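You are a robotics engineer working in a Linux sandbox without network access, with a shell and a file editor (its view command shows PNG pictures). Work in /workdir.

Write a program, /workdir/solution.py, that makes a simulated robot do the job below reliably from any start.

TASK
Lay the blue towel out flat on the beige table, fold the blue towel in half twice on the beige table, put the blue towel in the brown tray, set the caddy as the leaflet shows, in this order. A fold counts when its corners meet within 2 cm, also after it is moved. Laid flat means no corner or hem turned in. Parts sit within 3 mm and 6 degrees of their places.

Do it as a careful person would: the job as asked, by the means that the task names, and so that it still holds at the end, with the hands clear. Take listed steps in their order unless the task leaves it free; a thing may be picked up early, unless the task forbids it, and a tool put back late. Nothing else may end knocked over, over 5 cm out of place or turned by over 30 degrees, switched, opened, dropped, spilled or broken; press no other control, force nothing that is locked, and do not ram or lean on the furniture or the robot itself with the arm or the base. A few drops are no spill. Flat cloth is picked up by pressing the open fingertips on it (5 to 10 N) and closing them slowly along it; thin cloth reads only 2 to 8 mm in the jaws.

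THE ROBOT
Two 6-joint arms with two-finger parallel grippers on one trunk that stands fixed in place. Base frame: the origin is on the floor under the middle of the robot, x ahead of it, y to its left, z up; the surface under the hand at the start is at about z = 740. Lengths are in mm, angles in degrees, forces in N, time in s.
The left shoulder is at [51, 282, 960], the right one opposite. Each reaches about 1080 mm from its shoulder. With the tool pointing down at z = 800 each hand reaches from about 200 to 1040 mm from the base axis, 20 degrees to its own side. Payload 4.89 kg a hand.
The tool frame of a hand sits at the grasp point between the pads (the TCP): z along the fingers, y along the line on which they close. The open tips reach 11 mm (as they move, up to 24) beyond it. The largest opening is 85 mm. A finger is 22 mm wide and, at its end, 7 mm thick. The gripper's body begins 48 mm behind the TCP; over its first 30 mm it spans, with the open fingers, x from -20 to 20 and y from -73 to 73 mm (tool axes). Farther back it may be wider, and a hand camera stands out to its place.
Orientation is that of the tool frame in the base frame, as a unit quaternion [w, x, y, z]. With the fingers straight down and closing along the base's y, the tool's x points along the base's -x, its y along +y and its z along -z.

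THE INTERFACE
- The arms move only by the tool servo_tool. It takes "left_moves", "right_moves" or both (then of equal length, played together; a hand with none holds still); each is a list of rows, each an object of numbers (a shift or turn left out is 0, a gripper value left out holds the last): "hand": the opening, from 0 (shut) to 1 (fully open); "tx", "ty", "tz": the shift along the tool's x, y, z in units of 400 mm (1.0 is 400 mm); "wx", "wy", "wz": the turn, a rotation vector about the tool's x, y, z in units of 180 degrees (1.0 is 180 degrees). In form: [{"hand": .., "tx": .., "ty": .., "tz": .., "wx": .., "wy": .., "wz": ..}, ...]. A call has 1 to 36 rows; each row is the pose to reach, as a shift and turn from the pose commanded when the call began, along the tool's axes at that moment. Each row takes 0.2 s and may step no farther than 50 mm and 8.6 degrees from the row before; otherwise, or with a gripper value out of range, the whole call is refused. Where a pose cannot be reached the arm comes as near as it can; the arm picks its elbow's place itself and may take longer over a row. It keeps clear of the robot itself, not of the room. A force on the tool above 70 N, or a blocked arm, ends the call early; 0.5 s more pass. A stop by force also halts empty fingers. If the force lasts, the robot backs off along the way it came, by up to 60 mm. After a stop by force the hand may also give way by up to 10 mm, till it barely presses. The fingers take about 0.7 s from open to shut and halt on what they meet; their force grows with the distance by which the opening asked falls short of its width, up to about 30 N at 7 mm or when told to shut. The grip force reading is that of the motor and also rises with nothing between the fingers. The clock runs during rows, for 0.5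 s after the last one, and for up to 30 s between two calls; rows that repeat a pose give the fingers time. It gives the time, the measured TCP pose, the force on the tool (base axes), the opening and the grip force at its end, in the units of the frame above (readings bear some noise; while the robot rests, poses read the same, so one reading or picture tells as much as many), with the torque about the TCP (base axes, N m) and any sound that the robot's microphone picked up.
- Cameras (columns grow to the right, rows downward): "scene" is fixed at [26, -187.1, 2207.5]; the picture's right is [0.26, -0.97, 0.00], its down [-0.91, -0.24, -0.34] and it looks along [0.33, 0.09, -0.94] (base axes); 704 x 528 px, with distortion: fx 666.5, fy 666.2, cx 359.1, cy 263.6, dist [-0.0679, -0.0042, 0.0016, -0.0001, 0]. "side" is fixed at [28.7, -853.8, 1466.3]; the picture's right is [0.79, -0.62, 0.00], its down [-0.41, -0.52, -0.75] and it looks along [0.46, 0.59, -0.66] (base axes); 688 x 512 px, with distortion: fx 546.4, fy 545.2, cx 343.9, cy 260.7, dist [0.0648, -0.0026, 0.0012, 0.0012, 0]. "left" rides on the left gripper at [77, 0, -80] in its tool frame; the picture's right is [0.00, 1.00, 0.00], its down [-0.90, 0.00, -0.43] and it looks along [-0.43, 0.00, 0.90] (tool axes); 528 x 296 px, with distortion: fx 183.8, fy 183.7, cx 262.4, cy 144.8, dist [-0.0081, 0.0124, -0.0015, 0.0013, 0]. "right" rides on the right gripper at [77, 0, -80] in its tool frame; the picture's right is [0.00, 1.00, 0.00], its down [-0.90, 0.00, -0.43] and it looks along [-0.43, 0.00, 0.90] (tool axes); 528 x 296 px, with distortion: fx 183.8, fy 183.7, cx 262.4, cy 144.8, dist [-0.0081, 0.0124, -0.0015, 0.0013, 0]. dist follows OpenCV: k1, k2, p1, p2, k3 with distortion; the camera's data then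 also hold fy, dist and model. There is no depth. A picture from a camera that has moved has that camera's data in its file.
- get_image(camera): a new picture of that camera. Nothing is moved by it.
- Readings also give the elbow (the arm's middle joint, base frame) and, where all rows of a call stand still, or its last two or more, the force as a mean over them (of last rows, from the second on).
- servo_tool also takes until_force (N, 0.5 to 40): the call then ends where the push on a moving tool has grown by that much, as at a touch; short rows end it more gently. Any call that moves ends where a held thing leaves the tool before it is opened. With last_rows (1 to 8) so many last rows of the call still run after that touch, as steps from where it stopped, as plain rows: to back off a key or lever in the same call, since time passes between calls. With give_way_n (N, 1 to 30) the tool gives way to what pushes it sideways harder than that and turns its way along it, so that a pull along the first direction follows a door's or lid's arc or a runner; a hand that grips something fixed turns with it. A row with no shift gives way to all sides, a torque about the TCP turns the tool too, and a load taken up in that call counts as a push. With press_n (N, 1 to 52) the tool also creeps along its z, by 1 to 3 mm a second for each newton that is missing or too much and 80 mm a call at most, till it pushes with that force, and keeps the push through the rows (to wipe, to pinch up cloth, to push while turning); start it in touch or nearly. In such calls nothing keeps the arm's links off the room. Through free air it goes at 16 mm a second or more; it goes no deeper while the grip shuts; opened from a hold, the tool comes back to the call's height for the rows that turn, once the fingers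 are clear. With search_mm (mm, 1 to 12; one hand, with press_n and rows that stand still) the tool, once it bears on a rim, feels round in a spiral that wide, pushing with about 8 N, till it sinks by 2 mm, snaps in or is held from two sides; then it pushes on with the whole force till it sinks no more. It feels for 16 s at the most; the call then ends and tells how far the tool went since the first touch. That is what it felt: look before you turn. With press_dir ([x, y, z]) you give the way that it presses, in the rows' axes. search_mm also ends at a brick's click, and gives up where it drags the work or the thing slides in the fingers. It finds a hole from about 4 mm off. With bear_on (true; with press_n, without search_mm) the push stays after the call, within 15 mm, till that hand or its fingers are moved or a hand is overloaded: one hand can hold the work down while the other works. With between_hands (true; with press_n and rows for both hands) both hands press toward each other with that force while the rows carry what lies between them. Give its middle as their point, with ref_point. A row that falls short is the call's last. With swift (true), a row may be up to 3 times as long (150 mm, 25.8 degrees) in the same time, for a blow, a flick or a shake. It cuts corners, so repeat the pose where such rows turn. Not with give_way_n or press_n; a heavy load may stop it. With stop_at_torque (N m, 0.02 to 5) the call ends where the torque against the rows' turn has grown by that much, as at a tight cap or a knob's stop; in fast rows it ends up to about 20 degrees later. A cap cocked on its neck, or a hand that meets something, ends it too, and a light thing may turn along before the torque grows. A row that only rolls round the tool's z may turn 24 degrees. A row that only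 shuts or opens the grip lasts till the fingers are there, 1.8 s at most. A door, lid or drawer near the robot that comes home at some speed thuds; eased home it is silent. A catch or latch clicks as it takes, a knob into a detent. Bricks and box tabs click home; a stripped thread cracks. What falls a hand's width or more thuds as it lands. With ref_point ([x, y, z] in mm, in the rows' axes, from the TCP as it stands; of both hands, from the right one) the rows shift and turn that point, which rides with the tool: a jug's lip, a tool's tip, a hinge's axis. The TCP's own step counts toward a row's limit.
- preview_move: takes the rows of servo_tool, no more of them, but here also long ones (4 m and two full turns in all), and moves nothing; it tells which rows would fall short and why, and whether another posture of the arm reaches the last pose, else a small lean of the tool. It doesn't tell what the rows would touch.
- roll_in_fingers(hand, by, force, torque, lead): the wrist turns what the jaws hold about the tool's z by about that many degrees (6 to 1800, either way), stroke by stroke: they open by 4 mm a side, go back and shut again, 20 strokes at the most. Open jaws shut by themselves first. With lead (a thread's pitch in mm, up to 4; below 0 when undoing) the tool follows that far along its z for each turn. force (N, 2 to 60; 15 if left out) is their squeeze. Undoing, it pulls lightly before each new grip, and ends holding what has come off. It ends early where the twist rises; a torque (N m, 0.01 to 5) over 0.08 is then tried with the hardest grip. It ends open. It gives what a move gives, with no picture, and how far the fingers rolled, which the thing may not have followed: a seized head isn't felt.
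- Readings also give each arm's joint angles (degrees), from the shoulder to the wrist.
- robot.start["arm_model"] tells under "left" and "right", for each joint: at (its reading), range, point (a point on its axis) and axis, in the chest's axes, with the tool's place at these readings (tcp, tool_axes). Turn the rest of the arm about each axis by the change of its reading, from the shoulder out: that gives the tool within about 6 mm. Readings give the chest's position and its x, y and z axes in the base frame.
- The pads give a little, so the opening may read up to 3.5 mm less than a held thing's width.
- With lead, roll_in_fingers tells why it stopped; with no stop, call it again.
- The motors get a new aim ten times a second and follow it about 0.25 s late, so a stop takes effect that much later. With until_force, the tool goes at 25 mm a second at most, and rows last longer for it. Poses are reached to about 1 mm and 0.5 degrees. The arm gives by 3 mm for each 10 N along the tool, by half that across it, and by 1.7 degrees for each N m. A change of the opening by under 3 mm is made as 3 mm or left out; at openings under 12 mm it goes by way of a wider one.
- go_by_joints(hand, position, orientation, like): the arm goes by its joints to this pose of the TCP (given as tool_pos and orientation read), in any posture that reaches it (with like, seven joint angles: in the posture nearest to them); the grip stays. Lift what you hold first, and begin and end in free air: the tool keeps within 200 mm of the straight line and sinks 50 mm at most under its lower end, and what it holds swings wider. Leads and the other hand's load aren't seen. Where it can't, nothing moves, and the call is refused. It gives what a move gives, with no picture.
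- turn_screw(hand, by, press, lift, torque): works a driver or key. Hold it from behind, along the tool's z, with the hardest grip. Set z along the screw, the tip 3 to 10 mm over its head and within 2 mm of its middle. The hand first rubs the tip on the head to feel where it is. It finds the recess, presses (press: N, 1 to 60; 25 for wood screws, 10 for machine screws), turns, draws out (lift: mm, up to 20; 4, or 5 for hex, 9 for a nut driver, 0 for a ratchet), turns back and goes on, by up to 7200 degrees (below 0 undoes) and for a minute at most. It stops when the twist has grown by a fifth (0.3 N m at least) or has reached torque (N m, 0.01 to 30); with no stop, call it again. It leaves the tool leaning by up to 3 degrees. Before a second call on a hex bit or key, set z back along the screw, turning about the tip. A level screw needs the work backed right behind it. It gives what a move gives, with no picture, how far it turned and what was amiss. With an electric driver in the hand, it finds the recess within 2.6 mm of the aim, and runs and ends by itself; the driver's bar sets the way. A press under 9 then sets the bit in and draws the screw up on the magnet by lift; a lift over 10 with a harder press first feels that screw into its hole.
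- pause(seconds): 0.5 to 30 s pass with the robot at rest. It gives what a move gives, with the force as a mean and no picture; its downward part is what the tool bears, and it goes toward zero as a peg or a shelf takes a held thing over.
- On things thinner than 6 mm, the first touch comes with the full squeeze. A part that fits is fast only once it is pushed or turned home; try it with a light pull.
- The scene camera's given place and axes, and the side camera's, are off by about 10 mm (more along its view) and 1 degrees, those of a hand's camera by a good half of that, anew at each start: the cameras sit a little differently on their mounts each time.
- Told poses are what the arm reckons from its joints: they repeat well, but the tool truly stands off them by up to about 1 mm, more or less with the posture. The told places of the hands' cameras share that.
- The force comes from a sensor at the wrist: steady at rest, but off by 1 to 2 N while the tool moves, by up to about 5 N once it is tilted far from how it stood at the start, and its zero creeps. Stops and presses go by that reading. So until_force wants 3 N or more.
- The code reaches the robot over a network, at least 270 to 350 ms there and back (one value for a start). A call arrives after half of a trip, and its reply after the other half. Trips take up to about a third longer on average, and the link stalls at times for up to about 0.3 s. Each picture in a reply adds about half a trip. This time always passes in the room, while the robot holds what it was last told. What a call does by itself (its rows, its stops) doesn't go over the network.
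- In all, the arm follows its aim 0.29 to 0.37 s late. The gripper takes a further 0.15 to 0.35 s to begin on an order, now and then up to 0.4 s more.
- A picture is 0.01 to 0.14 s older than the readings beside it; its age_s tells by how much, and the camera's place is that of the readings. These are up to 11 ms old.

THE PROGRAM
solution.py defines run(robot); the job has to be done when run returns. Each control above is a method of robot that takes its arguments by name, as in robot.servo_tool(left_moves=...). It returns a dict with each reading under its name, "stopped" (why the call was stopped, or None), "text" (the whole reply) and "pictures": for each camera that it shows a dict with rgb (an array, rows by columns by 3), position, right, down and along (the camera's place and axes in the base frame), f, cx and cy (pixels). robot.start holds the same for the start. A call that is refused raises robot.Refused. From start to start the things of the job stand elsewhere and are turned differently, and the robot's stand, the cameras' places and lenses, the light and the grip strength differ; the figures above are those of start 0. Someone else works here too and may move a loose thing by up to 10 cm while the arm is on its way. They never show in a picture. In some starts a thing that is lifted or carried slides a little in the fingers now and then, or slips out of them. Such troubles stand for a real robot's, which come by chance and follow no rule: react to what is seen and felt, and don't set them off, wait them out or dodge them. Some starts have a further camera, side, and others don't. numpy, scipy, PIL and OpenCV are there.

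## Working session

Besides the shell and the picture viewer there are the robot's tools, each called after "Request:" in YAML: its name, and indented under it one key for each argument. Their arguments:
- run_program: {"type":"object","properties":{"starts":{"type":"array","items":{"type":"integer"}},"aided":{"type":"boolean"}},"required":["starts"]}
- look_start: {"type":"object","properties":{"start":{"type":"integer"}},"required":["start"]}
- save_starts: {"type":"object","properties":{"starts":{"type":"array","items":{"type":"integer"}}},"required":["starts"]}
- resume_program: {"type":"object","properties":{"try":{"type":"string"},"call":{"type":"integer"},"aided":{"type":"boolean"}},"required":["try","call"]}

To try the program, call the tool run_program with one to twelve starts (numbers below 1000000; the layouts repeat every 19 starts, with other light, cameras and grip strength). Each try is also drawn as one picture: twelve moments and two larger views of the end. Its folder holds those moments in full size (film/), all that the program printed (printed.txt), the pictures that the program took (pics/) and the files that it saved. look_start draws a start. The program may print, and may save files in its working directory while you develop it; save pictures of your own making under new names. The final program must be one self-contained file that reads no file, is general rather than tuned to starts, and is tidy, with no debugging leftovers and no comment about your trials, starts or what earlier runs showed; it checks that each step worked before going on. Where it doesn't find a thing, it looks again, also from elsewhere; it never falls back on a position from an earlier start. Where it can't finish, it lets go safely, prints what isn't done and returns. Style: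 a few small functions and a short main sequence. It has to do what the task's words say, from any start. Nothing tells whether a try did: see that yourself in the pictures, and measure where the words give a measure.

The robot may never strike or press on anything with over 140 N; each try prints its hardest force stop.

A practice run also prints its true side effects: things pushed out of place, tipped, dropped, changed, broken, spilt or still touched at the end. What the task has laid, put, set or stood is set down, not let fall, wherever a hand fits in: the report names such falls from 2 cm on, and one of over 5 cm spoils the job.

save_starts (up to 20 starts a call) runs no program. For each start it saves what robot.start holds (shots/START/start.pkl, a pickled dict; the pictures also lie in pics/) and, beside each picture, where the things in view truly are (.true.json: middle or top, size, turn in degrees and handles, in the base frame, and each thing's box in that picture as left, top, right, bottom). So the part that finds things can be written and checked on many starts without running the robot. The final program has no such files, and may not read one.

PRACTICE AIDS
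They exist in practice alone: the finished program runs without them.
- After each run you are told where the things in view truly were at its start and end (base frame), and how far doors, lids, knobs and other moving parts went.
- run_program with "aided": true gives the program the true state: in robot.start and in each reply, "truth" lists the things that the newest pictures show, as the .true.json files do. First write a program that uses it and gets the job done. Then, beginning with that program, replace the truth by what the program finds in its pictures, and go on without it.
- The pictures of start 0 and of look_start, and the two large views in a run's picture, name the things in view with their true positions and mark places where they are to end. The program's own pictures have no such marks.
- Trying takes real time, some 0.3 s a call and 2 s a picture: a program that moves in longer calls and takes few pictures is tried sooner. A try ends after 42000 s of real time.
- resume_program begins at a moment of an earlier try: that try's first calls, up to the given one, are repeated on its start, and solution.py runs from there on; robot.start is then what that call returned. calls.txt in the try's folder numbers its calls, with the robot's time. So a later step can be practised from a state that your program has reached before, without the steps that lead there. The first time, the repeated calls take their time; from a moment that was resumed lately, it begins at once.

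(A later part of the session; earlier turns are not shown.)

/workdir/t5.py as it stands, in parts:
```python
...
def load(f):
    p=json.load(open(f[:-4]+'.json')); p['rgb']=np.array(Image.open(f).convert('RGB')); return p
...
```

```bash
cd /workdir; cat src/fold.py
```

```text
# ---------------------------------------------------------------- seeing the layers

# The towel folded twice: where its corners meet, and the ways from there along its length and its width.
Packet = namedtuple("Packet", "corner inward aside")
STRIP_SIDES, PACKET_SIDES = (143, 474), (147, 234)


def edge_beyond(view, place, way, band, z):
    """How far beyond a place the towel ends along a way, over a band that runs sideways from that place."""
    steps = np.arange(-55, 55, 0.5)
    lanes = place + steps[:, None, None] * way + np.linspace(0.2, 1, 15)[:, None] * band
    blue = sample(view.masks["blue"], view.pixels(lifted(lanes, z))) > 0.5
    edge = np.median(np.where(blue, steps[:, None], -99).max(0))
    if abs(edge) > 53:
        raise Trouble("the fold is not where it should be")
    return edge


def hem_depth(view, place, inward, side, z):
    """How far inward of a place the top layer's hem passes. It shows as the innermost sharp step to darker cloth."""
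    depths, lanes, slopes = np.arange(34, -22, -0.5), np.linspace(5, 30, 14), np.linspace(-0.3, 0.3, 13)
    pixels = view.pixels(lifted(place + np.add.outer(depths, np.outer(slopes, lanes))[..., None] * inward + lanes[:, None] * side, z))
    light = np.log(sample(view.rgb[..., 2], pixels) + 2) - np.clip(sample(view.edges("blue"), pixels) + 0.5, 0, 1)
    sharp = ndimage.gaussian_filter1d(light, 6, 0, 1) - ndimage.gaussian_filter1d(light, 2, 0, 1)
    steps = np.clip(sharp, -0.025, 0.04).mean(2).max(1)
    return depths[np.argmax((steps == ndimage.maximum_filter1d(steps, 9)) & (steps >= min(steps.max(), 0.014)))]


def layer_corners(room, hand, place, inward, aside, layers):
    """Look straight down on a corner of the folded towel. Returns the top layer's corner and the two outermost ones."""
    z, inwards = TABLE_Z + 6 * layers, np.array([inward, aside])
    cloth = Cloth(room, room.look_from(hand, place + aside * 68 + inward * 8, z + 65, heading(aside)), z - layers * 2)
    top = place = cloth.corner(place, inwards)
    for ways in (inwards, inwards[::-1]) * 2:
        top = top + ways[0] * hem_depth(cloth.view, top, *ways, z)
    rim = cloth.view.on_level(np.argwhere((np.abs(cloth.view.edges("blue")) < 0.6) * cloth.view.clear)[:, ::-1], cloth.z)
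    rim = rim[np.argsort(np.linalg.norm(rim - place, axis=1))[:150]]
    seen = np.array([top, *rim[np.argmin(rim @ inwards.T @ [[2.2, 1], [1, 2.2]], 0)]])
    print("LAYERS", layers, hand, "seen", seen.round(1).tolist(), "in", inwards.round(3).tolist(), corners_now(room.rig))
    return seen


def hem_gap(room, hand, turn):
    """How far apart two corners lie after the first fold. A hidden lower corner is taken to lie where last seen."""
    top, *outer = layer_corners(room, hand, turn.corner, -turn.way, turn.aside, 2)
    gap = max(size(place - top) for place in outer)
    print("GAP1", hand, "%.1f %.1f" % (gap, size(turn.corner - top)))
    return gap if gap > 6 else size(turn.corner - top)


def see_folded(room, place, z, layers, sides):
    """Look at the folded towel, which must have the outline that it has when its corners meet."""
    cloth = see_towel(room, place, z, 3 * layers + 1)
    print("OBLONG?", cloth.box()[1], "%.3f" % cloth.fill(), cloth.corners().reshape(4, 2).round().tolist())
    if np.any(np.abs(cloth.box()[1] - sides) > 24) or cloth.fill() < 0.82:
        raise Trouble("the folded towel is askew")
    return cloth


def see_packet(room, guess, layers):
    """Look at the towel folded twice. Returns it as a packet and as cloth, and how far apart its corners lie."""
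    middle = guess.corner + np.array(PACKET_SIDES) / 2 @ (guess.aside, guess.inward)
    cloth, hand = see_folded(room, middle, 990, layers, PACKET_SIDES), room.nearer_hand(middle)
    corners = cloth.corners()
    index = min(np.ndindex(2, 2), key=lambda index: size(corners[index] - guess.corner))
    packet = Packet(corners[index], *sorted(sides_from(corners, *index), key=lambda way: way @ guess.aside))
    gap = spatial.distance.pdist(layer_corners(room, hand, *packet, layers)).max()
    print("GAP2", hand, "%.1f" % gap, corners_now(room.rig))
    return packet, cloth, gap


# ---------------------------------------------------------------- folding the towel

# For an edge of so many layers: how far in it is pinched, and how far from its corner; how far its corner comes to
# lie beyond the fingertips and beside them once it is let go; how much higher than half its way it is swung.
Edge = namedtuple("Edge", "layers depth shift flap side slack")
HEM, STRIP_END = Edge(1, 41, 28, 45.5, 23.5, 8), Edge(2, 48, 47, 41, 44.5, 13)
STRIP_WIDTH = 139.0
# The second fold makes the inner layers creep out by twice this, so the first one lays its hem this far aside.
CREEP = 12.0
END = {"right": 0, "left": 1}
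# A pinched edge on its way from start to end, near the corner that it is to meet; aside leads along the edge.
Turn = namedtuple("Turn", "start end corner way aside slack")


def pinch_edge(room, hand, corner, inward, aside, edge):
    """Pinch all layers of an edge, with the camera over their corner. Returns where the inner finger has pinned them."""
    shift = aside * edge.shift
    place = pinch(room, hand, corner + shift, inward, heading(aside), edge.depth, edge.layers,
                  lambda cloth: cloth.corner(corner, (inward, aside)) + shift)
    return place + inward * edge.depth


def leading(hand, place, z, way, lean, width=0):
    """The pose that has the lower fingertip over a place, with the fingers leaning along their way."""
    return fingertip_at(hand, at(place, z), -way * np.sign(lean), width, way * lean)


def swing(hand, turn, z, lean):
    """The poses that carry a pinched edge over a peak, where the cloth hangs straight down to its crease."""
    stride = turn.end - turn.start
    peak, ahead = TABLE_Z + size(stride) / 2 + turn.slack, turn.way * (turn.slack - 5)
    return [leading(hand, turn.start + stride * run + ahead * up, z + (peak - z) * up, turn.way, 15 + (lean - 15) * run)
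            for run, up in ((0.25, 0.5), (0.5, 1), (0.78, 0.55), (1, 0))]


def lay_edges(rig, spots, z, lean):
    """Open the hands at their (place, way) with the lower finger standing still, and draw them off the edge."""
    haul(rig, {hand: [leading(hand, place, z, way, lean)] for hand, (place, way) in spots.items()}, speed=60, hold=1)
    say(rig, "low %d" % lean, spots)
    peek(rig, "low", [*spots][-1])
    rig.move({hand: [leading(hand, place, z, way, lean, w) for w in np.linspace(17, 72 if lean > 0 else 45, 7 if lean > 0 else 4)]
              for hand, (place, way) in spots.items()}, hold=2)
    way_out = ((0, 10), (30, 18), (35, 80)) if lean > 0 else ((42, 30), (50, 90))
    rig.move({hand: [Pose(rig.aim[hand].pos + at(way * run, up)) for run, up in way_out] for hand, (_, way) in spots.items()}, speed=70)


def follow(view, turn, z):
    """The turn, shifted along with the lower corner as this view shows it."""
    corner = turn.corner + turn.way * edge_beyond(view, turn.corner, turn.way, turn.aside * 22, z)
    slid = corner - turn.aside * edge_beyond(view, corner, -turn.aside, -turn.way * 20, z) - turn.corner
    return turn._replace(start=turn.start + slid, end=turn.end + slid, corner=turn.corner + slid)


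def close_in(room, turns, edge, z, lean):
    """Bring the held edge over the lower corners, which slide easily. Returns the turns, and how taut each fold is."""
    for again in (True, True, True, False):
        views = {hand: room.look(hand) for hand in turns}
        turns, old = {hand: follow(views[hand], turn, TABLE_Z + 3 * edge.layers) for hand, turn in turns.items()}, turns
        slid = {hand: turns[hand].corner - old[hand].corner for hand in turns}
        print("FOLLOW", edge.layers, {h: (slid[h].round(1).tolist(), t.corner.round(1).tolist(), t.end.round(1).tolist()) for h, t in turns.items()}, corners_now(room.rig))
        if not again or max(map(size, slid.values())) < 2.6:
            break
        haul(room.rig, {hand: [leading(hand, turn.end, z, turn.way, lean)] for hand, turn in turns.items()}, speed=60, hold=1)
    if edge is HEM:
        return turns, {hand: edge_beyond(views[hand], turn.corner - turn.way * STRIP_WIDTH, -turn.way, turn.aside * 35, TABLE_Z + 6)
                       for hand, turn in turns.items()}
    return turns, {hand: 12 * (slid[hand] @ turn.way > 2.6) for hand, turn in turns.items()}


def turn_over(room, turns, edge, lean):
    """Swing the pinched edge over, anew if its crease lies wrong, and lay it down. Returns the turns as they ended."""
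    z, back = TABLE_Z + 8 + 12 * edge.layers, dict.fromkeys(turns, [])
    for again in (True, True, False):
        haul(room.rig, {hand: back[hand] + swing(hand, turn, z, lean) for hand, turn in turns.items()}, speed=120, hold=1)
        turns, taut = close_in(room, turns, edge, z, lean)
        print("TAUT", edge.layers, {h: float(t) for h, t in taut.items()}, [float(t.slack) for t in turns.values()])
        if not again or all(-6 <= excess <= 4.5 for excess in taut.values()):
            break
        back = {hand: swing(hand, turn, z, lean)[2:0:-1] for hand, turn in turns.items()}
        turns = {hand: turn._replace(slack=turn.slack + 0.8 * np.clip(taut[hand], -15, 15)) for hand, turn in turns.items()}
    lay_edges(room.rig, {hand: (turn.end, turn.way) for hand, turn in turns.items()}, TABLE_Z + 8 + 8 * edge.layers, lean)
    return turns


def fold_lengthwise(room, corners, toward):
    """Lay the far hem on the near one with both hands, a little toward one hand's side. Returns the strip's corners."""
    turns = {}
    for hand in HANDS:
        (aside, way), near, ahead = sides_from(corners, 1, END[hand]), corners[0, END[hand]], SIDE[hand] * SIDE[toward]
        start = pinch_edge(room, hand, corners[1, END[hand]], way, aside, HEM)
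        turns[hand] = Turn(start, near + aside * (HEM.side - ahead * CREEP) - way * (HEM.flap - ahead * 3), near, way, aside, HEM.slack)
    turns = turn_over(room, turns, HEM, 15)
    room.open_corner = turns[toward].corner
    if any(hem_gap(room, hand, turn) > 18.5 for hand, turn in turns.items()):
        raise Trouble("the corners of the first fold don't meet")
    return see_folded(room, (3 * corners[0] + corners[1]).mean(0) / 4, 1030, 2, STRIP_SIDES).corners()


def fold_across(room, corners, hand):
    """Lay the strip's other end on the one on this hand's side. Returns the packet."""
    way, aside = sides_from(corners, 0, END[OTHER[hand]])
    slide = -way * np.clip(80 - clearance(room, corners[0, END[hand]] + aside * 58), 0, 60)
    room.stand_by(OTHER[hand])
    start = pinch_edge(room, hand, corners[0, END[OTHER[hand]]], way, aside, STRIP_END) + slide
    haul(room.rig, {hand: [leading(hand, start, TABLE_Z + 22, way, 15)]})
    corner = corners[0, END[hand]] + slide
    turn = Turn(start, corner + aside * STRIP_END.side - way * STRIP_END.flap, corner, way, aside, STRIP_END.slack)
    corner = room.open_corner = turn_over(room, {hand: turn}, STRIP_END, -35)[hand].corner
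    packet, _, gap = see_packet(room, Packet(corner, -way, aside), 4)
    if gap > 17.5:
        raise Trouble("the corners of the second fold don't meet")
    return packet


def fold_twice(room, corners):
    hand = min(HANDS, key=lambda hand: max(distance(hand, corner) for corner in corners[0]) + 60 * SIDE[hand])
    return fold_across(room, fold_lengthwise(room, corners, hand), hand)


# ---------------------------------------------------------------- putting the towel in the tray

# Where the inner finger stands on the packet to lift it: how far inward of its corners, and how far aside.
PIN = np.array([107.0, 55.0])
# The fingertips' way into the tray, as (run from its middle, height over its floor, lean). It lays the folded end
# first and goes back at the last, so that the loose end is not tucked under.
LANDING = ((-121, 135, 0), (-95, 112, 10), (-20, 70, 35), (8, 55, 35), (-17, 28, 35), (-17, 28, 0))
TRAY_FLOOR = TABLE_Z + 5


def spread_loop(rig, hand, pin, inward, drag):
    """Press the pinched loop down, open the jaws along it with the inner finger standing, and drag it smooth."""
    rig.move({hand: [fingertip_at(hand, at(pin, TABLE_Z + 7), inward, 0, np.zeros(2))]}, speed=30, until_force=3.5)
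    z = rig.aim[hand].pos[2] - tip_reach(0)
    say(rig, "pressed %.1f" % z, [hand])
    rig.move({hand: [fingertip_at(hand, at(pin, z), inward, width, np.zeros(2)) for width in np.linspace(20, OPEN, 5)]}, speed=22, press_n=4)
    peek(rig, "opened", hand)
    rig.go(hand, rig.aim[hand].pos - at(inward, 0) * drag, speed=30, press_n=4)
    rig.go(hand, rig.aim[hand].pos + UP * 70, speed=70)


def grip_packet(room, hand, packet):
    """Pinch a loop of all the packet's layers from above, near its loose end. Returns where the inner finger stood."""
    corner, inward, aside = packet
    for _ in range(3):
        cloth = Cloth(room, room.look_from(hand, corner + aside * 58 + inward * 30, TRAVEL_Z, heading(aside)), TABLE_Z + 13)
        corner = cloth.corner(corner, (inward, aside))
        pin = corner + PIN @ (inward, aside)
        gather(room.rig, hand, *(fingertip_at(hand, at(pin, TABLE_Z + 13), inward, width, np.zeros(2)) for width in np.linspace(OPEN, 30, 4)))
        if room.rig.width(hand) > 15:
            return pin
        spread_loop(room.rig, hand, pin, inward, 0)
    raise Trouble("the fingers don't catch all layers of the folded towel")


def lay_in_tray(room, hand, packet):
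    """Lift the packet, turn it, and lay it lengthwise in the tray. Returns how it should lie there."""
    rig, way = room.rig, along(wrap(room.poses[TRAY][2], 180))
    start, turn = grip_packet(room, hand, packet), wrap(heading(-way) - heading(packet.inward))
    aside = along(heading(packet.aside) + turn)
    lane = room.poses[TRAY][:2] + aside * (PIN[1] - STRIP_WIDTH / 2)
    haul(rig, {hand: [*(upright(start + packet.inward * run, z) for run, z in ((10, 850), (45, 945))),
                      upright(lane + way * LANDING[0][0], 945, rig.aim[hand].yaw + turn)]}, hold=2)
    peek(rig, "hung", hand)
    path = [fingertip_at(hand, at(lane + way * run, TRAY_FLOOR + z), way, 0, way * lean) for run, z, lean in LANDING]
    haul(rig, {hand: path[:4]}, speed=90, hold=1)
    peek(rig, "over", hand)
    haul(rig, {hand: path[4:]}, speed=50, hold=1)
    peek(rig, "low", hand)
    spread_loop(rig, hand, lane + way * LANDING[-1][0], -way, 32)
    room.open_corner = lane + way * (LANDING[-1][0] + 32 + PIN[0]) - aside * PIN[1]
    return Packet(room.open_corner, -way, aside)


def put_in_tray(room, packet):
    """Put the packet in the tray, and see that it lies clear of the walls with the corners of its layers showing."""
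    room.stand_by("left")
    tray = room.locate("right", TRAY, 0, 1100)
    hand = room.nearer_hand(packet.corner, tray + (100, 0, 0))
    room.stand_by(OTHER[hand])
    print("CARRY (0) t=%.0f" % room.rig.state["time"], corners_now(room.rig))
    _, cloth, gap = see_packet(room, lay_in_tray(room, hand, packet), 5)
    print("CARRIED", corners_now(room.rig))
    room.poses[TRAY] = fit(cloth.view, TRAY, tray, TABLE_Z)[:3]
    print("IN TRAY", room.poses[TRAY], max(gap_to(room, TRAY, place) for place in cloth.outline))
    if not 4.5 < gap < 19 or max(gap_to(room, TRAY, place) for place in cloth.outline) > -5:
        raise Trouble("the towel doesn't lie neatly in the tray")


def stow_towel(room):
    """Lay the towel flat, fold it twice and put it in the tray; if a step goes wrong, begin again."""
    for _ in range(7):
        print("ROUND t=%.0f" % room.rig.state["time"])
        corners = lay_flat(room)
        try:
            return put_in_tray(room, fold_twice(room, corners))
        except Trouble:
            put_down(room)
    raise Trouble("the towel could not be folded and put in the tray")
```

```bash
cd /workdir; ls runs/030_start103 | head -30; grep -n "SURVEY\|OBLONG\|TROUBLE\|ROUND\|IN TRAY" runs/030_start103/log.txt | head -80; python3 - <<'E'
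import pickle,glob
for d in sorted(glob.glob('runs/030_*')):
    fs=sorted(glob.glob(d+'/s*_seetowel.pkl'))
    if not fs: continue
    s=pickle.load(open(fs[0],'rb'))
    st=int(d.split('start')[1])
    print(d, st%19, s['table'].round().tolist(), s['zone'].round(), s['poses']['tray'][0].round(1), s['poses']['caddy'][0].round(1))
E
```

```text
calls.txt
film
film.png
log.txt
pics
printed.txt
s001_search.pkl
s002_calibrate.pkl
s003_calibrate.pkl
s004_calibrate.pkl
s005_calibrate.pkl
s006_calibrate.pkl
s007_search.pkl
s008_calibrate.pkl
s009_calibrate.pkl
s010_calibrate.pkl
s011_calibrate.pkl
s012_calibrate.pkl
s013_survey.pkl
s014_survey.pkl
s015_survey.pkl
s016_survey.pkl
s017_parkingplace.pkl
s018_locate.pkl
s019_pick.pkl
s020_parkingplace.pkl
s021_locate.pkl
s022_pick.pkl
s023_seetowel.pkl
s024_pinch.pkl
33:ROUND t=106
106:OBLONG? [144.8 477.5] 0.926 [[274.0, -548.0], [320.0, -85.0], [409.0, -564.0], [459.0, -92.0]]
117:OBLONG? [147.1 237. ] 0.928 [[275.0, -488.0], [298.0, -258.0], [413.0, -506.0], [442.0, -278.0]]
133:OBLONG? [ 50. 222.] 0.858 [[336.0, -659.0], [336.0, -623.0], [556.0, -659.0], [556.0, -613.0]]
134:TROUBLE the folded towel is askew
135:ROUND t=423
145:TROUBLE the towel is not in view
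221:OBLONG? [145.2 476.7] 0.924 [[282.0, -552.0], [300.0, -85.0], [417.0, -556.0], [441.0, -85.0]]
234:OBLONG? [145.5 234.6] 0.939 [[276.0, -489.0], [289.0, -258.0], [415.0, -497.0], [432.0, -269.0]]
250:OBLONG? [ 50. 228.] 0.872 [[322.0, -659.0], [322.0, -619.0], [548.0, -659.0], [548.0, -611.0]]
251:TROUBLE the folded towel is askew
252:ROUND t=796
262:TROUBLE the towel is not in view
362:OBLONG? [146.4 473.1] 0.920 [[289.0, -525.0], [316.0, -65.0], [425.0, -538.0], [453.0, -68.0]]
375:OBLONG? [146.5 232.4] 0.932 [[285.0, -497.0], [296.0, -268.0], [423.0, -506.0], [439.0, -279.0]]
391:OBLONG? [ 48. 230.] 0.855 [[324.0, -659.0], [324.0, -621.0], [552.0, -659.0], [552.0, -613.0]]
392:TROUBLE the folded towel is askew
393:ROUND t=1300
403:TROUBLE the towel is not in view
499:OBLONG? [150.9 475.5] 0.883 [[272.0, -514.0], [315.0, -48.0], [410.0, -518.0], [453.0, -56.0]]
512:OBLONG? [145.3 237. ] 0.929 [[267.0, -488.0], [285.0, -255.0], [404.0, -497.0], [427.0, -270.0]]
528:OBLONG? [ 48. 234.] 0.877 [[318.0, -659.0], [318.0, -621.0], [550.0, -659.0], [550.0, -615.0]]
529:TROUBLE the folded towel is askew
530:ROUND t=1791
540:TROUBLE the towel is not in view
611:OBLONG? [143.7 476.3] 0.933 [[290.0, -534.0], [309.0, -68.0], [427.0, -540.0], [447.0, -67.0]]
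624:OBLONG? [146.7 234.2] 0.929 [[284.0, -495.0], [295.0, -263.0], [421.0, -499.0], [439.0, -273.0]]
640:OBLONG? [ 54. 234.] 0.865 [[332.0, -659.0], [334.0, -613.0], [564.0, -659.0], [564.0, -611.0]]
641:TROUBLE the folded towel is askew
642:ROUND t=2168
652:TROUBLE the towel is not in view
674:TROUBLE the left arm fell short
687:TROUBLE the left arm fell short
700:TROUBLE the left arm fell short
773:OBLONG? [146.4 473.9] 0.926 [[292.0, -532.0], [309.0, -65.0], [425.0, -535.0], [448.0, -69.0]]
786:OBLONG? [144.3 239.6] 0.931 [[290.0, -496.0], [295.0, -260.0], [429.0, -500.0], [436.0, -268.0]]
790:TROUBLE the corners of the second fold don't meet
791:ROUND t=2729
801:TROUBLE the towel is not in view
884:OBLONG? [144.1 479.9] 0.933 [[286.0, -540.0], [308.0, -71.0], [421.0, -545.0], [448.0, -71.0]]
897:OBLONG? [147.9 236. ] 0.933 [[286.0, -492.0], [292.0, -258.0], [427.0, -494.0], [437.0, -269.0]]
913:OBLONG? [ 58. 214.] 0.789 [[304.0, -659.0], [304.0, -619.0], [516.0, -659.0], [516.0, -611.0]]
914:TROUBLE the folded towel is askew
915:TROUBLE the towel could not be folded and put in the tray
runs/030_start101 6 [[520.0, -675.0], [1235.0, 545.0]] [ 700. -104.] [ 7.187e+02 -4.808e+02 -1.000e-01] [837.7 264.4  89.9]
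runs/030_start103 8 [[220.0, -600.0], [895.0, 345.0]] [ 438. -303.] [ 4.191e+02 -6.802e+02 -3.000e-01] [539.   64.8  90. ]
runs/030_start104 9 [[220.0, -850.0], [930.0, 345.0]] [ 438. -303.] [ 4.174e+02 -6.806e+02 -1.000e-01] [538.9  65.1  90.1]
runs/030_start107 12 [[565.0, -895.0], [1250.0, 495.0]] [ 745. -152.] [ 7.682e+02 -5.296e+02  6.000e-01] [887.7 214.5  90.3]
runs/030_start108 13 [[520.0, -875.0], [1235.0, 545.0]] [ 700. -103.] [ 7.182e+02 -4.814e+02  5.000e-01] [838.8 265.9  90.3]
runs/030_start109 14 [[220.0, -1030.0], [930.0, 345.0]] [ 438. -303.] [ 4.174e+02 -6.801e+02  4.000e-01] [538.   65.1  90.1]
runs/030_start110 15 [[270.0, -800.0], [990.0, 495.0]] [ 450. -153.] [ 4.679e+02 -5.310e+02  4.000e-01] [588.7 214.7  89.8]
runs/030_start111 16 [[270.0, -730.0], [980.0, 500.0]] [ 450. -153.] [ 468.3 -530.8   -0. ] [588.8 215.4  90. ]
runs/030_start112 17 [[565.0, -990.0], [1245.0, 595.0]] [745. -53.] [ 7.670e+02 -4.306e+02  1.000e-01] [889.5 315.   90. ]
runs/030_start113 18 [[270.0, -755.0], [950.0, 698.0]] [450.  48.] [ 467.9 -329.8    0.6] [587.8 414.9  90.4]
runs/030_start96 1 [[570.0, -690.0], [1295.0, 595.0]] [750. -53.] [ 7.676e+02 -4.294e+02  5.000e-01] [888.2 313.   89.8]
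runs/030_start99 4 [[320.0, -370.0], [1000.0, 945.0]] [500. 296.] [ 5.177e+02 -8.140e+01  1.000e-01] [638.5 663.8  90.3]
```

```bash
cd /workdir; cat gb.py; cat su.py; cat labc.py; cat mk.sh
```

```text
from labc import *
import re
exec(open('/workdir/src/towel.py').read()); exec(open('/workdir/src/fold.py').read())
def C(l): return np.array(re.findall(r'\((-?\d+),(-?\d+),(-?\d+)\)',l),float)
f=lambda v:'%d,%d'%tuple(np.round(v))
def spread(p): p=np.array(p); return np.linalg.norm(p[:,None]-p,axis=-1).max()
def outer(view,place,inwards,z):
    rim=view.on_level(np.argwhere((np.abs(view.edges("blue"))<0.6)&(view.clear>0))[:,::-1],z)
    rim=rim[np.linalg.norm(rim-place,axis=1)<45]
    return rim[np.argmin(rim@inwards.T@[[2.2,1],[1,2.2]],0)]
for d in sorted(glob.glob('runs/'+sys.argv[1])):
    pre=None
    for l in open(d+'/log.txt'):
        w=l.split()
        if not w: continue
        if w[0]=='FOLLOW': pre=eval(re.search(r'(\{.*?\})',l)[1]); Cpre=C(l)
        if w[0]=='LOOK': n=int(w[1])
        if w[0]=='CARRY': pre=None
        if w[0]=='LAYERS' and w[1]==sys.argv[2] and (pre or w[1]=='4'):
            seen=np.array(eval(re.search(r'seen (\[\[.*?\]\])',l)[1])); F=np.array(eval(re.search(r'in (\[\[.*?\]\])',l)[1])); c=C(l)
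            L=int(w[1]); v=snap(d[5:],n); S=np.array([seen[0],*outer(v,seen.mean(0),F,740+4*L)])
            if L==2:
                low=np.array(pre[w[2]][1]); idx=np.flatnonzero(np.linalg.norm(c[:,:2]-low,axis=1)<80); idx=idx[np.argsort(Cpre[idx,2])]
                T=(c[idx[1],:2]-c[idx[0],:2])@F.T
                far=max(S[1:],key=lambda p:size(p-S[0])); lower=far if size(far-S[0])>6 else low
                print(d[-2:],w[2][0],'true',f(T),'%d'%size(T),'| est',f((S[0]-lower)@F.T),'%d'%size(S[0]-lower),'pre' if lower is low else '', '| pre',f((S[0]-low)@F.T),'| seen',' '.join(map(f,(S[0]-S[1:])@F.T)))
            else:
                print(d[-2:],'fold' if pre else 'carry','true %.0f'%spread(c[:,:2]),'old %.0f new %.0f'%(spread(seen),spread(S)),' '.join(map(f,(c[:,:2]-S[0])@F.T)),'|',' '.join(map(f,(S[1:]-S[0])@F.T)))
import sys,glob,re,numpy as np
def C(l): return np.array(re.findall(r'\((-?\d+),(-?\d+),(-?\d+)\)',l),float)
def spread(c):
    D=np.linalg.norm(c[:,None,:2]-c[:,:2],axis=-1)
    if D.max()<110: return '<<%d>>'%D.max()
    p=np.sort(D[np.triu_indices(4,1)])[:2]
    return '<%d,%d>'%tuple(p) if p.max()<60 else ''
for d in sorted(glob.glob('runs/'+sys.argv[1])):
    o=[]
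    for l in open(d+'/log.txt'):
        w=l.split()
        if not w: continue
        if w[0]=='ROUND': o.append('\n  R'+w[1][2:]+':')
        elif w[0]=='FLAT?': o.append('[%s]'%re.search(r'\] (\d\.\d\d)',l)[1])
        elif w[0]=='TIP': o.append('peel' if 'peel' in l else 'tip')
        elif w[0]=='TRAILING': o.append('tr'+w[-1].split('.')[0])
        elif w[0]=='taut': o.append('T'+w[1])
        elif w[0]=='TAUT': o.append('x%s'%w[1]+'/'.join('%d'%float(x) for x in re.findall(r': (-?[\d.]+)',l)))
        elif w[0]=='LAYERS' and len(C(l))==4 and (w[1]!='2' or w[2]=='right'): o.append(spread(C(l)))
        elif w[0]=='CARRY' and len(w[1])==1: o.append(w[1])
        elif w[0]=='TROUBLE': o.append('!'+'_'.join(w[2:6])+'!')
        elif w[0] in('STOWED','CRASH','GATE','DONE','PARTS'): o.append(' '.join(w[:3]))
    print(d.split('/')[-1][4:],' '.join(o))
from lab import *
import types
for f in ('room','parts','cloth'): exec(open('/workdir/src/%s.py'%f).read())
def cloth_of(run,n,z=744):
    v=snap(run,n); room=types.SimpleNamespace(zone=v.s['zone'],table=v.s['table']); c=Cloth(room,v,z)
    t=v.s['state'].get('truth'); t=t.get('things',t) if isinstance(t,dict) else t
    c.truth=next((a for a in t or [] if a['name']=='blue towel'),None)
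    return c
def plan_rgb(c,zoom=2,pad=15):
    im=np.dstack([c.view.plan(c.view.rgb[...,k].astype(np.float32),c.chart,c.z) for k in range(3)])
    lo=np.maximum(c.chart.cell(c.points.min(0)).astype(int)-pad,0); hi=c.chart.cell(c.points.max(0)).astype(int)+pad
    im=im[lo[0]:hi[0],lo[1]:hi[1]]; im=np.clip(im*200/np.percentile(im,90),0,255).astype(np.uint8)
    im=cv2.resize(im,None,fx=zoom,fy=zoom,interpolation=cv2.INTER_CUBIC)
    def px(p): q=(c.chart.cell(p)-lo+0.5)*zoom; return (int(q[1]),int(q[0]))
    return im,px
#!/bin/bash
cat "$@" > /workdir/solution.py && python3 -m py_compile /workdir/solution.py && wc -l /workdir/solution.py
```

```bash
cd /workdir; python3 su.py '030_*' | cut -c1-260; for d in runs/030_*; do echo -n "${d: -3}: "; grep -h "GAP1\|GAP2" $d/log.txt | awk '{printf "%s ", ($1=="GAP1")? $3"/"$4 : "["$3"]"}'; echo; done
```

```text
start101 DONE finding the DONE making room 
  R147: [0.26] tip tr292 T543 [0.54] T394 [0.94] T380 [1.00] x1-2/-9 x11/-1 <9,9> x20 <<9>> <<13>> DONE folding the DONE setting the
start103 DONE finding the DONE making room 
  R106: [0.26] tip tr204 [0.52] tip tr259 T526 [0.58] T401 [1.02] x10/2 <7,9> x20 <<11>> !folded_towel_is_askew! 
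  R423: [0.07] tip !towel_is_not_in! [0.19] tip tr199 [0.43] tip tr297 T473 [0.75] T425 [1.02] x11/0 <5,11> x20 <<8>> !folded_towel_is_askew! 
  R796: [0.07] tip !towel_is_not_in! [0.21] tip tr276 T515 [0.47] T375 [0.74] tip tr197 [0.45] tip tr267 T529 [0.44] T397 [1.01] x1-1/1 <4,10> x20 <<8>> !folded_towel_is_askew! 
  R1300: [0.05] tip !towel_is_not_in! [0.20] tip tr204 [0.52] tip tr196 [0.48] tip tr292 T553 [0.40] tip tr252 T449 [0.47] T440 [1.01] x11/0 <11,12> x20 <<9>> !folded_towel_is_askew! 
  R1791: [0.07] tip !towel_is_not_in! [0.23] tip tr207 [0.42] tip tr275 T526 [0.60] T395 [1.01] x1-1/2 <9,13> x20 <<9>> !folded_towel_is_askew! 
  R2168: [0.06] tip !towel_is_not_in! [0.20] tip tr100 [0.34] tip tr256 !left_arm_fell_short! [0.55] tip tr240 !left_arm_fell_short! [0.61] tip tr263 !left_arm_fell_short! [0.42] tip tr214 T472 [0.66] T419 [1.00] T421 [1.02] x10/-2 <3,12> x20 <<25>> !corners_o
  R2729: [0.26] tip !towel_is_not_in! [0.31] tip tr245 T414 [0.37] tip tr194 [0.55] tip tr282 T539 [0.55] T389 [1.02] x10/-1 <14,17> x20 <<14>> !folded_towel_is_askew! !towel_could_not_be!
start104 DONE finding the DONE making room 
  R119: [0.27] tip !fingers_catch_no_cloth! [0.27] tip tr202 [0.53] tip tr236 T516 [0.55] T405 [1.01] x1-3/3 !corners_of_the_first! 
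  R431: [0.51] tip tr135 [0.44] tip trNone [0.57] tip tr256 T513 [0.51] T395 [0.69] tip tr256 T510 [0.47] T403 [0.97] T420 [1.02] x10/1 <6,8> x20 <<17>> <<9>> DONE folding the DONE setting the
start107 DONE finding the DONE making room 
  R115: [0.28] tip tr289 T542 [0.55] T393 [1.02] x10/2 <12,13> x20 <<10>> <<14>> DONE folding the DONE setting the
start108 DONE finding the DONE making room 
  R145: [0.31] tip tr258 T514 [0.60] T379 [0.93] T385 [1.01] x1-7/6 x14/5 x13/7 <4,8> x212 x20 <<24>> !corners_of_the_second! 
  R471: [0.26] tip !towel_is_not_in! [0.33] tip tr188 [0.44] tip tr273 T530 [0.53] T406 [0.98] T414 [1.02] x1-2/2 <12,19> !corners_of_the_first! 
  R836: [0.50] T413 [1.03] x10/11 x12/2 <3,5> x20 <<17>> <<17>> DONE folding the DONE setting the
start109 DONE finding the DONE making room 
  R142: [0.33] tip tr256 T433 [0.72] tip tr284 T492 [0.52] tip tr207 [0.43] tip tr288 T495 [0.52] T403 [1.02] x1-7/-19 x11/-3 <12,16> x20 <<10>> <<11>> DONE folding the DONE setting the
start110 DONE finding the DONE making room 
  R150: [0.29] tip tr290 T476 [0.41] T411 [0.35] tip tr198 [0.40] tip tr242 T472 [0.52] T393 [1.00] x1-17/2 x1-5/3 <6,15> x20 <<14>> <<12>> DONE folding the DONE setting the
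start111 DONE finding the DONE making room 
  R117: [0.31] tip tr293 T533 [0.61] T405 [1.02] x11/0 <10,14> x20 <<11>> <<9>> DONE folding the DONE setting the
start112 DONE finding the DONE making room 
  R118: [0.29] tip tr255 T498 [0.53] T398 [1.02] x10/1 <15,16> x20 <<18>> !corners_of_the_second! 
  R354: [0.26] peel tr191 [0.52] tip tr266 T529 [0.59] T407 [0.99] T417 [1.02] x10/6 x13/4 <8,9> x20 <<17>> <<16>> DONE folding the DONE setting the
start113 DONE finding the DONE making room 
  R141: [0.30] tip tr111 [0.38] tip !towel_slipped_out_of! [0.22] tip !towel_is_not_in! [0.29] tip tr135 [0.43] tip trNone [0.38] tip tr239 T431 [0.77] tip tr223 T449 [0.85] tip tr230 T499 [0.58] T390 [0.98] T404 [1.00] x11/1 <11,16> x20 <<9>> <<12>> DONE fold
start96 DONE finding the DONE making room 
  R110: [0.28] tip tr258 T503 [0.55] T396 [0.92] T392 [0.92] T395 [1.00] T403 [1.02] x11/1 <8,15> x20 <<15>> !folded_towel_is_askew! 
  R539: [0.26] tip !towel_is_not_in! [0.28] tip tr275 T511 [0.49] T413 [0.62] tip tr275 T458 [0.71] T422 [0.87] T420 [1.01] T404 [1.01] x11/3 <5,14> x20 <<18>> <<15>> DONE folding the DONE setting the
start99 DONE finding the DONE making room 
  R147: [0.29] tip tr163 [0.36] tip tr224 !is_no_room_for! [0.57] tip trNone [0.43] tip tr263 T527 [0.59] T399 [0.92] T413 [1.00] x10/3 <11,13> x20 <<14>> !corners_of_the_second! 
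  R574: [0.27] peel tr202 [0.42] tip !towel_is_not_in! [0.30] tip tr197 [0.56] tip tr178 [0.58] tip tr275 T494 [0.50] T405 [1.00] x10/5 x11/7 x13/-6 <11,16> !corners_of_the_first! 
  R997: [0.52] tip tr196 [0.40] tip tr272 T468 [0.56] T393 [0.94] T409 [1.00] x1-1/-6 x11/-1 <17,20> !corners_of_the_first! 
  R1290: [0.51] T423 [1.00] x10/3 <6,11> x20 <<11>> <<11>> DONE folding the DONE setting the
101: 7.4/10.3 3.4/8.2 [11.7] [13.9] 
103: 8.8/9.1 1.5/5.6 [5.6] 10.5/10.0 8.4/9.0 [6.9] 7.4/6.4 1.9/4.6 [9.9] 7.9/12.8 2.3/16.3 [10.9] 10.2/7.2 1.2/9.8 [11.6] 10.6/12.7 3.4/7.5 [27.8] 18.2/13.5 2.0/12.7 [16.7] 
104: 21.5/21.4 6.6/7.7 2.1/11.4 [17.2] [11.6] 
107: 11.2/9.2 2.0/11.9 [10.2] [13.8] 
108: 5.8/6.3 1.6/2.2 [28.9] 15.2/21.1 2.6/20.4 7.1/9.0 2.3/3.8 [15.1] [16.0] 
109: 11.6/14.3 2.4/9.2 [12.9] [14.7] 
110: 15.3/16.5 12.5/6.0 [16.3] [10.1] 
111: 15.3/15.9 1.6/12.1 [15.8] [12.4] 
112: 17.1/17.4 1.9/12.5 [19.6] 7.8/11.1 7.5/12.7 [9.7] [13.4] 
113: 14.5/10.6 1.9/11.5 [13.4] [15.1] 
t96: 9.8/8.3 2.0/13.7 [14.7] 6.7/7.6 2.5/11.2 [15.4] [8.5] 
t99: 1.6/13.5 12.3/8.2 [18.8] 5.1/7.5 19.2/17.9 17.8/12.9 19.6/20.5 2.1/13.2 9.1/10.5 [8.3] [11.0] 
```

```bash
cd /workdir; grep -v "^LOOK" runs/030_start96/log.txt | awk '/DONE folding/{f=1} f' | cut -c1-260 | head -60; head -c 1500 runs/030_start96/calls.txt; ls runs/030_start96/pics | head -5; python3 - <<'E'
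import pickle,glob
fs=sorted(glob.glob('runs/030_start96/s*_seetowel.pkl'))
s=pickle.load(open(fs[-1],'rb'))
t=s['state']['truth']; t=t.get('things',t) if isinstance(t,dict) else t
print([a for a in t if 'blue towel'==a['name']])
E
```

```text
DONE folding the towel and putting it in the tray t=1100 ('(876,-486,749) (878,-480,755) (875,-492,760) (866,-490,767)', 0.24)
grip mug t=1122.8 stop: None | l [675.5, 452.9, 807.3] F [-0.2, -0.4, 0.1] w 55.7 g 33.7
CARRY mug [662.1 451.9  89.9] [10. 10. 10. 10. 10. 10. 10. 10. 10. 10. 10. 10. 10. 10. 10. 10. 10. 10.
 10. 28. 28. 28. 28. 28. 28.]
HOVER [416.6 376.7   0.6] 0.0
CARRY mug [662.1 451.9  89.9] [28. 28. 28. 28. 28. 28. 10. 10. 10. 10. 10. 10. 10. 10. 10. 10. 10. 10.
 10. 10. 10. 10. 10. 10. 10.]
down 11.7 t=1138.8 stop: stopped in row 2 (left hand): the force on the tool changed  | l [675.4, 452.8, 819.1] F [-0.2, 0.0, 0.8] w 55.2 g 33.5
SET mug off False [np.float64(0.0)] target [969.2 370.8 -12.1] {'centre': [676.0, 453.0, 784.0], 'yaw': -69.0, 'tilt': 0, 'foot_top_z': [740.0, 828.0]} {'centre': [953.0, 297.0, 749.0], 'yaw': -102.0, 'tilt': 0, 'foot_top_z': [740.0, 758.0]}
grip mug t=1163.6 stop: None | l [676.5, 452.7, 807.3] F [0.2, -0.6, 0.4] w 56.1 g 34.1
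CARRY mug [702.8 441.7  76.5] [10. 10. 10. 10. 10. 10. 10. 10. 10. 10. 10. 10. 10. 10. 10. 10. 10. 10.
 10. 26. 28. 28. 28. 28. 28.]
HOVER [ -4.4 -19.4  -0.1] 0.37
down 19.1 t=1173.2 stop: stopped in row 3 (left hand): the force on the tool changed  | l [969.1, 370.9, 834.5] F [-0.3, 0.0, 0.0] w 55.7 g 33.8
CARRY mug [702.7 441.7  76.4] [28. 28. 28. 28. 28. 26. 10. 10. 10. 10. 10. 10. 10. 10. 10. 10. 10. 10.
 10. 10. 10. 10. 10. 10. 10.]
down 13.2 t=1182.2 stop: stopped in row 3 (left hand): the force on the tool changed  | l [675.7, 453.0, 820.6] F [0.1, -0.7, -1.7] w 55.2 g 33.6
SET mug off [0.1 1.  0.8] [np.float64(1.0)] target [678.4 449.7  18.9] {'centre': [679.0, 452.0, 792.0], 'yaw': -60.0, 'tilt': 0, 'foot_top_z': [748.0, 836.0]} {'centre': [703.0, 378.0, 749.0], 'yaw': -71.0, 'tilt': 0, 'foot_top_z': [740.0, 758.0]}
grip bud jar t=1214.0 stop: None | l [639.1, 321.1, 795.1] F [0.1, -0.5, 0.2] w 47.5 g 33.3
CARRY bud jar [671.3 348.9  99.4] [39. 39. 39. 39. 39. 39. 39. 39. 39. 39. 39. 39. 39. 39. 39. 39. 39. 39.
 39. 39. 39. 39. 39. 39. 39.]
HOVER [  5.8 -15.1   0.4] 0.34
down 0.4 t=1225.0 stop: stopped in row 8 (left hand): the force on the tool changed  | l [703.2, 376.5, 803.3] F [-0.2, -0.6, 0.4] w 47.5 g 33.6
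SET bud jar off [-0.4  0.2 -0.4] [np.float64(1.0)] target [703.7 376.3  19. ] {'centre': [703.0, 378.0, 783.0], 'yaw': 90.0, 'tilt': 0, 'foot_top_z': [748.0, 818.0]} {'centre': [704.0, 378.0, 749.0], 'yaw': -71.0, 'tilt': 0, 'foot_top_z': [740.0, 758.0]}
grip jar lid t=1253.9 stop: None | l [619.9, 365.8, 779.2] F [-0.2, -0.1, 0.1] w 15.6 g 33.6
CARRY jar lid [631.7 371.   69.5] [28. 28. 28. 28. 28. 28. 28. 28. 43. 48. 48. 48. 48. 48. 82. 88. 88. 88.
 88. 88. 88. 88. 88. 88. 88.]
HOVER [-0.1  0.7  0.1] 0.63
down 0.2 t=1264.4 stop: stopped in row 6 (left hand): the force on the tool changed  | l [703.9, 376.0, 850.2] F [0.2, -0.3, 1.0] w 15.6 g 33.6
SET lid 0.9345195729537367
grip soap dish t=1286.3 stop: None | l [862.6, 515.8, 777.0] F [-0.1, -0.1, -0.2] w 4.0 g 30.3
CARRY soap dish [799.3 422.8   2. ] [ 10.  34.  34.  34.  34.  34.  34.  34.  34.  34.  34.  34.  30.  28.
  28. 110. 110. 110. 110. 110. 110. 110. 110.  28.  28.]
WHY t=1288.1 stopped in row 6 (left hand): the held thing left the tool; the commanded pose is now the measured one {'left': (array([738., 278., 805.]), 19, array([0., 0.]), array([845.7, 482.3, 811.3]), [-14.3, 50.2, 0.0, 67.0, 117.5, 90.1, -24.7])}
SET soap dish off False [np.float64(0.0)] target [728.8 303.6  19. ] {'centre': [865.0, 533.0, 751.0], 'yaw': 75.0, 'tilt': 0, 'foot_top_z': [740.0, 762.0]} {'centre': [704.0, 378.0, 749.0], 'yaw': -71.0, 'tilt': 0, 'foot_top_z': [740.0, 758.0]}
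grip soap dish t=1311.1 stop: None | l [857.9, 504.9, 777.2] F [0.3, -0.3, 0.6] w 4.0 g 30.9
CARRY soap dish [797.  417.2   1.8] [ 34.  34.  34.  34.  34.  34.  34.  34.  34.  34.  34.  34.  28.  28.
  51. 110. 110. 110. 110. 110. 110. 110. 110.  28.  28.]
HOVER [ 1.1  0.3 -0.1] 0.36
down 0.9 t=1322.7 stop: stopped in row 7 (left hand): the force on the tool changed  | l [737.3, 277.6, 785.8] F [-0.3, -0.4, -0.3] w 4.0 g 30.6
SET soap dish off [-0.1 -1.2 -0.4] [np.float64(1.0)] target [729.  303.6  18.9] {'centre': [729.0, 304.0, 759.0], 'yaw': 109.0, 'tilt': 0, 'foot_top_z': [748.0, 770.0]} {'centre': [704.0, 378.0, 749.0], 'yaw': -71.0, 'tilt': 0, 'foot_top_z': [740.0, 758.0]}
grip soap t=1346.8 stop: None | l [767.6, 518.7, 768.1] F [-0.1, -0.3, 0.1] w 72.8 g 33.9
CARRY soap [718.5 320.8 102.1] [ 68.  68.  93.  93. 106. 110. 110. 110. 110. 110. 110. 110. 110.  40.
  40.  40.  40.  40.  40.  40.  40.  40.  40.  40.  40.]
HOVER [ 0.5  1.2 -0.3] 0.35
down 0.1 t=1358.3 stop: stopped in row 7 (left hand): the force on the tool changed  | l [728.7, 304.2, 788.0] F [0.1, -0.4, 0.9] w 72.8 g 34.1
SET soap off [ 0.1 -1.5 -0.5] [np.float64(1.0)] target [728.8 303.6  19. ] {'centre': [729.0, 304.0, 772.0], 'yaw': -71.0, 'tilt': 0, 'foot_top_z': [760.0, 784.0]} {'centre': [704.0, 378.0, 749.0], 'yaw': -71.0, 'tilt': 0, 'foot_top_z': [740.0, 758.0]}
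SET mug off [0.3 1.1 0.4] [np.float64(1.0)] target [678.6 449.6  19. ] {'centre': [679.0, 452.0, 792.0], 'yaw': -60.0, 'tilt': 0, 'foot_top_z': [748.0, 836.0]} {'centre': [704.0, 378.0, 749.0], 'yaw': -71.0, 'tilt': 0, 'foot_top_z': [740.0, 758.0]}
SET lid 0.9398280802292264
SET soap off [ 0.1 -1.7 -0.9] [np.float64(1.0)] target [728.9 303.8  19. ] {'centre': [729.0, 304.0, 772.0], 'yaw': -71.0, 'tilt': 0, 'foot_top_z': [760.0, 784.0]} {'centre': [704.0, 378.0, 749.0], 'yaw': -71.0, 'tilt': 0, 'foot_top_z': [740.0, 758.0]}
DONE setting the caddy t=1381 ('(876,-486,749) (878,-480,755) (875,-492,760) (866,-490,767)', 0.24)
The job is done.
1 0.2 s get_image
2 3.8 s servo_tool
3 5.2 s servo_tool
4 5.6 s get_image
5 6.3 s get_image
6 9.6 s servo_tool
7 10.0 s get_image
8 12.8 s servo_tool
9 13.1 s get_image
10 15.8 s servo_tool
11 16.2 s get_image
12 19.1 s servo_tool
13 19.6 s get_image
14 23.6 s servo_tool
15 25.0 s servo_tool
16 25.3 s get_image
17 26.0 s get_image
18 29.4 s servo_tool
19 29.7 s get_image
20 32.5 s servo_tool
21 32.8 s get_image
22 35.5 s servo_tool
23 35.9 s get_image
24 38.9 s servo_tool
25 39.2 s get_image
26 43.3 s servo_tool
27 43.6 s get_image
28 46.1 s servo_tool
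29 46.4 s get_image
30 49.6 s servo_tool
31 50.0 s get_image
32 55.6 s servo_tool
33 55.9 s get_image
34 57.9 s servo_tool
35 58.2 s get_image
36 61.0 s servo_tool
37 61.4 s get_image
38 63.1 s servo_tool
39 63.5 s get_image
40 66.7 s servo_tool
41 68.3 s servo_tool
42 70.1 s servo_tool
43 77.0 s servo_tool
44 78.1 s servo_tool
45 79.9 s servo_tool
46 81.7 s servo_tool
47 83.4 s servo_tool
48 85.8 s servo_tool
49 86.1 s get_image
50 89.1 s servo_tool
51 89.4 s get_image
52 91.3 s servo_tool
53 91.6 s get_image
54 93.5 s servo_tool
55 95.5 s servo_tool
56 97.3 s servo_tool
57 103.9 s servo_tool
58 105.0 s servo_tool
59 106.9 s servo_tool
60 108.9 s servo_tool
61 110.4 s servo_tool
62 114.2 s servo_tool
63 118.4 s servo_tool
64 118.7 s get_image
65 121.1 s servo_tool
66 121.5 s get_image
67 125.0 s servo_tool
68 125.3 s get_image
69 127.3 s servo_tool
70 129.7 s servo_tool
71 136.9 s servo_tool
72 138.8 s servo_tool
73 139.2 s ge000_left.json
000_left.png
000_right.json
000_right.png
000_scene.json
[{'name': 'blue towel', 'centre': [775.0, -435.0, 760.0], 'corners': [[875.0, -492.0, 760.0], [866.0, -352.0, 748.0], [659.0, -382.0, 753.0], [679.0, -517.0, 748.0]], 'top_z': 796.0, 'own_corners': [[876.0, -486.0, 749.0], [878.0, -480.0, 755.0], [875.0, -492.0, 760.0], [866.0, -490.0, 767.0]], 'lies_open': 0.24}]
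```

```bash
cd /workdir; grep -h -B6 "WHY.*fell short" runs/030_*/log.txt | cut -c1-330 | head -50; grep -c "WHY" runs/030_*/log.txt; grep -h "WHY" runs/030_*/log.txt | cut -c1-140
```

```text
touch 4.1 t=2285.3 stop: stopped in row 5 (right hand): the force on the tool changed | r [347.8, -236.0, 765.5] F [-0.5, 0.0, 2.3] w 55.7 g 1.2
shut t=2290.0 stop: None | r [363.1, -245.6, 779.6] F [-0.8, 1.6, -0.3] w 4.0 g 28.8
PEEK 329 shut right t=2290.0 ('(382,-440,764) (371,-298,771) (365,-248,756) (458,-271,749)', 0.32)
PEEK 330 trailed side t=2298.4 ('(298,-317,743) (406,-345,751) (392,-557,1061) (306,-557,831)', 0.28)
LOOK 331 layfromtip left t=2303.3 ('(298,-317,743) (406,-345,751) (392,-557,1061) (302,-555,832)', 0.28)
TRAILING Tip(place=array([ 299.7, -318.8]), inward=array([ 0.5, -0.9]), share=np.float64(0.30922278414647386)) 256.10135489231277
WHY t=2306.0 the left arm fell short {'left': (array([ 300., -319.,  900.]), 30, array([0., 0.]), array([ 319.9, -294.6,  910.6]), [59.8, 40.7, 0.0, 68.7, 109.8, 90.0, 83.5])}
--
touch 0.9 t=2344.3 stop: stopped in row 5 (right hand): the force on the tool changed | r [322.3, -81.2, 762.3] F [-1.7, 0.4, 2.5] w 55.7 g 0.4
shut t=2348.4 stop: None | r [329.1, -98.7, 777.9] F [-0.6, 1.0, -0.2] w 6.8 g 19.9
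PEEK 335 shut right t=2348.4 ('(310,-113,754) (544,-197,743) (343,-548,765) (314,-283,759)', 0.53)
PEEK 336 trailed side t=2356.6 ('(370,-560,1058) (439,-530,840) (295,-332,756) (394,-528,743)', 0.22)
LOOK 337 layfromtip left t=2361.3 ('(370,-560,1058) (444,-539,840) (295,-332,756) (394,-528,743)', 0.22)
TRAILING Tip(place=array([ 295.7, -338.8]), inward=array([ 0.4, -0.9]), share=np.float64(0.18264039566546114)) 240.38403459361584
WHY t=2363.8 the left arm fell short {'left': (array([ 296., -339.,  900.]), 21, array([0., 0.]), array([ 322.2, -301.2,  913.6]), [59.9, 41.6, 0.0, 66.5, 108.2, 89.7, 75.2])}
--
touch 3.0 t=2402.1 stop: stopped in row 5 (right hand): the force on the tool changed | r [292.2, -83.4, 764.4] F [-1.1, 0.3, 2.7] w 55.7 g 0.0
shut t=2406.4 stop: None | r [298.1, -101.3, 780.9] F [-1.0, 0.9, 0.0] w 3.3 g 28.6
PEEK 341 shut right t=2406.4 ('(340,-557,779) (476,-400,744) (288,-106,775) (460,-239,744)', 0.6)
PEEK 342 trailed side t=2414.6 ('(314,-304,743) (405,-346,753) (381,-558,1078) (323,-516,824)', 0.3)
LOOK 343 layfromtip left t=2419.2 ('(314,-304,743) (405,-346,753) (381,-558,1078) (323,-515,825)', 0.3)
TRAILING Tip(place=array([ 317.7, -304.8]), inward=array([ 0.4, -0.9]), share=np.float64(0.29656454129837273)) 263.9524168967419
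WHY t=2421.7 the left arm fell short {'left': (array([ 318., -305.,  900.]), 22, array([0., 0.]), array([ 323.1, -297. ,  904.1]), [59.7, 41.6, 0.0, 67.9, 109.6, 90.0, 79.9])}
runs/030_start101/log.txt:0
runs/030_start103/log.txt:3
runs/030_start104/log.txt:0
runs/030_start107/log.txt:0
runs/030_start108/log.txt:0
runs/030_start109/log.txt:0
runs/030_start110/log.txt:0
runs/030_start111/log.txt:1
runs/030_start112/log.txt:0
runs/030_start113/log.txt:1
runs/030_start96/log.txt:1
runs/030_start99/log.txt:0
WHY t=2306.0 the left arm fell short {'left': (array([ 300., -319.,  900.]), 30, array([0., 0.]), array([ 319.9, -294.6,  910.6]), [59.8, 40
WHY t=2363.8 the left arm fell short {'left': (array([ 296., -339.,  900.]), 21, array([0., 0.]), array([ 322.2, -301.2,  913.6]), [59.9, 41
WHY t=2421.7 the left arm fell short {'left': (array([ 318., -305.,  900.]), 22, array([0., 0.]), array([ 323.1, -297. ,  904.1]), [59.7, 41
WHY t=455.0 stopped in row 3 (left hand): it sank and bears again, or is held from two sides; the commanded pose is now the measured one {'l
WHY t=227.3 stopped in row 21 (left hand): the held thing left the tool; the commanded pose is now the measured one {'left': (array([ 405., 
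WHY t=1288.1 stopped in row 6 (left hand): the held thing left the tool; the commanded pose is now the measured one {'left': (array([738., 2
```

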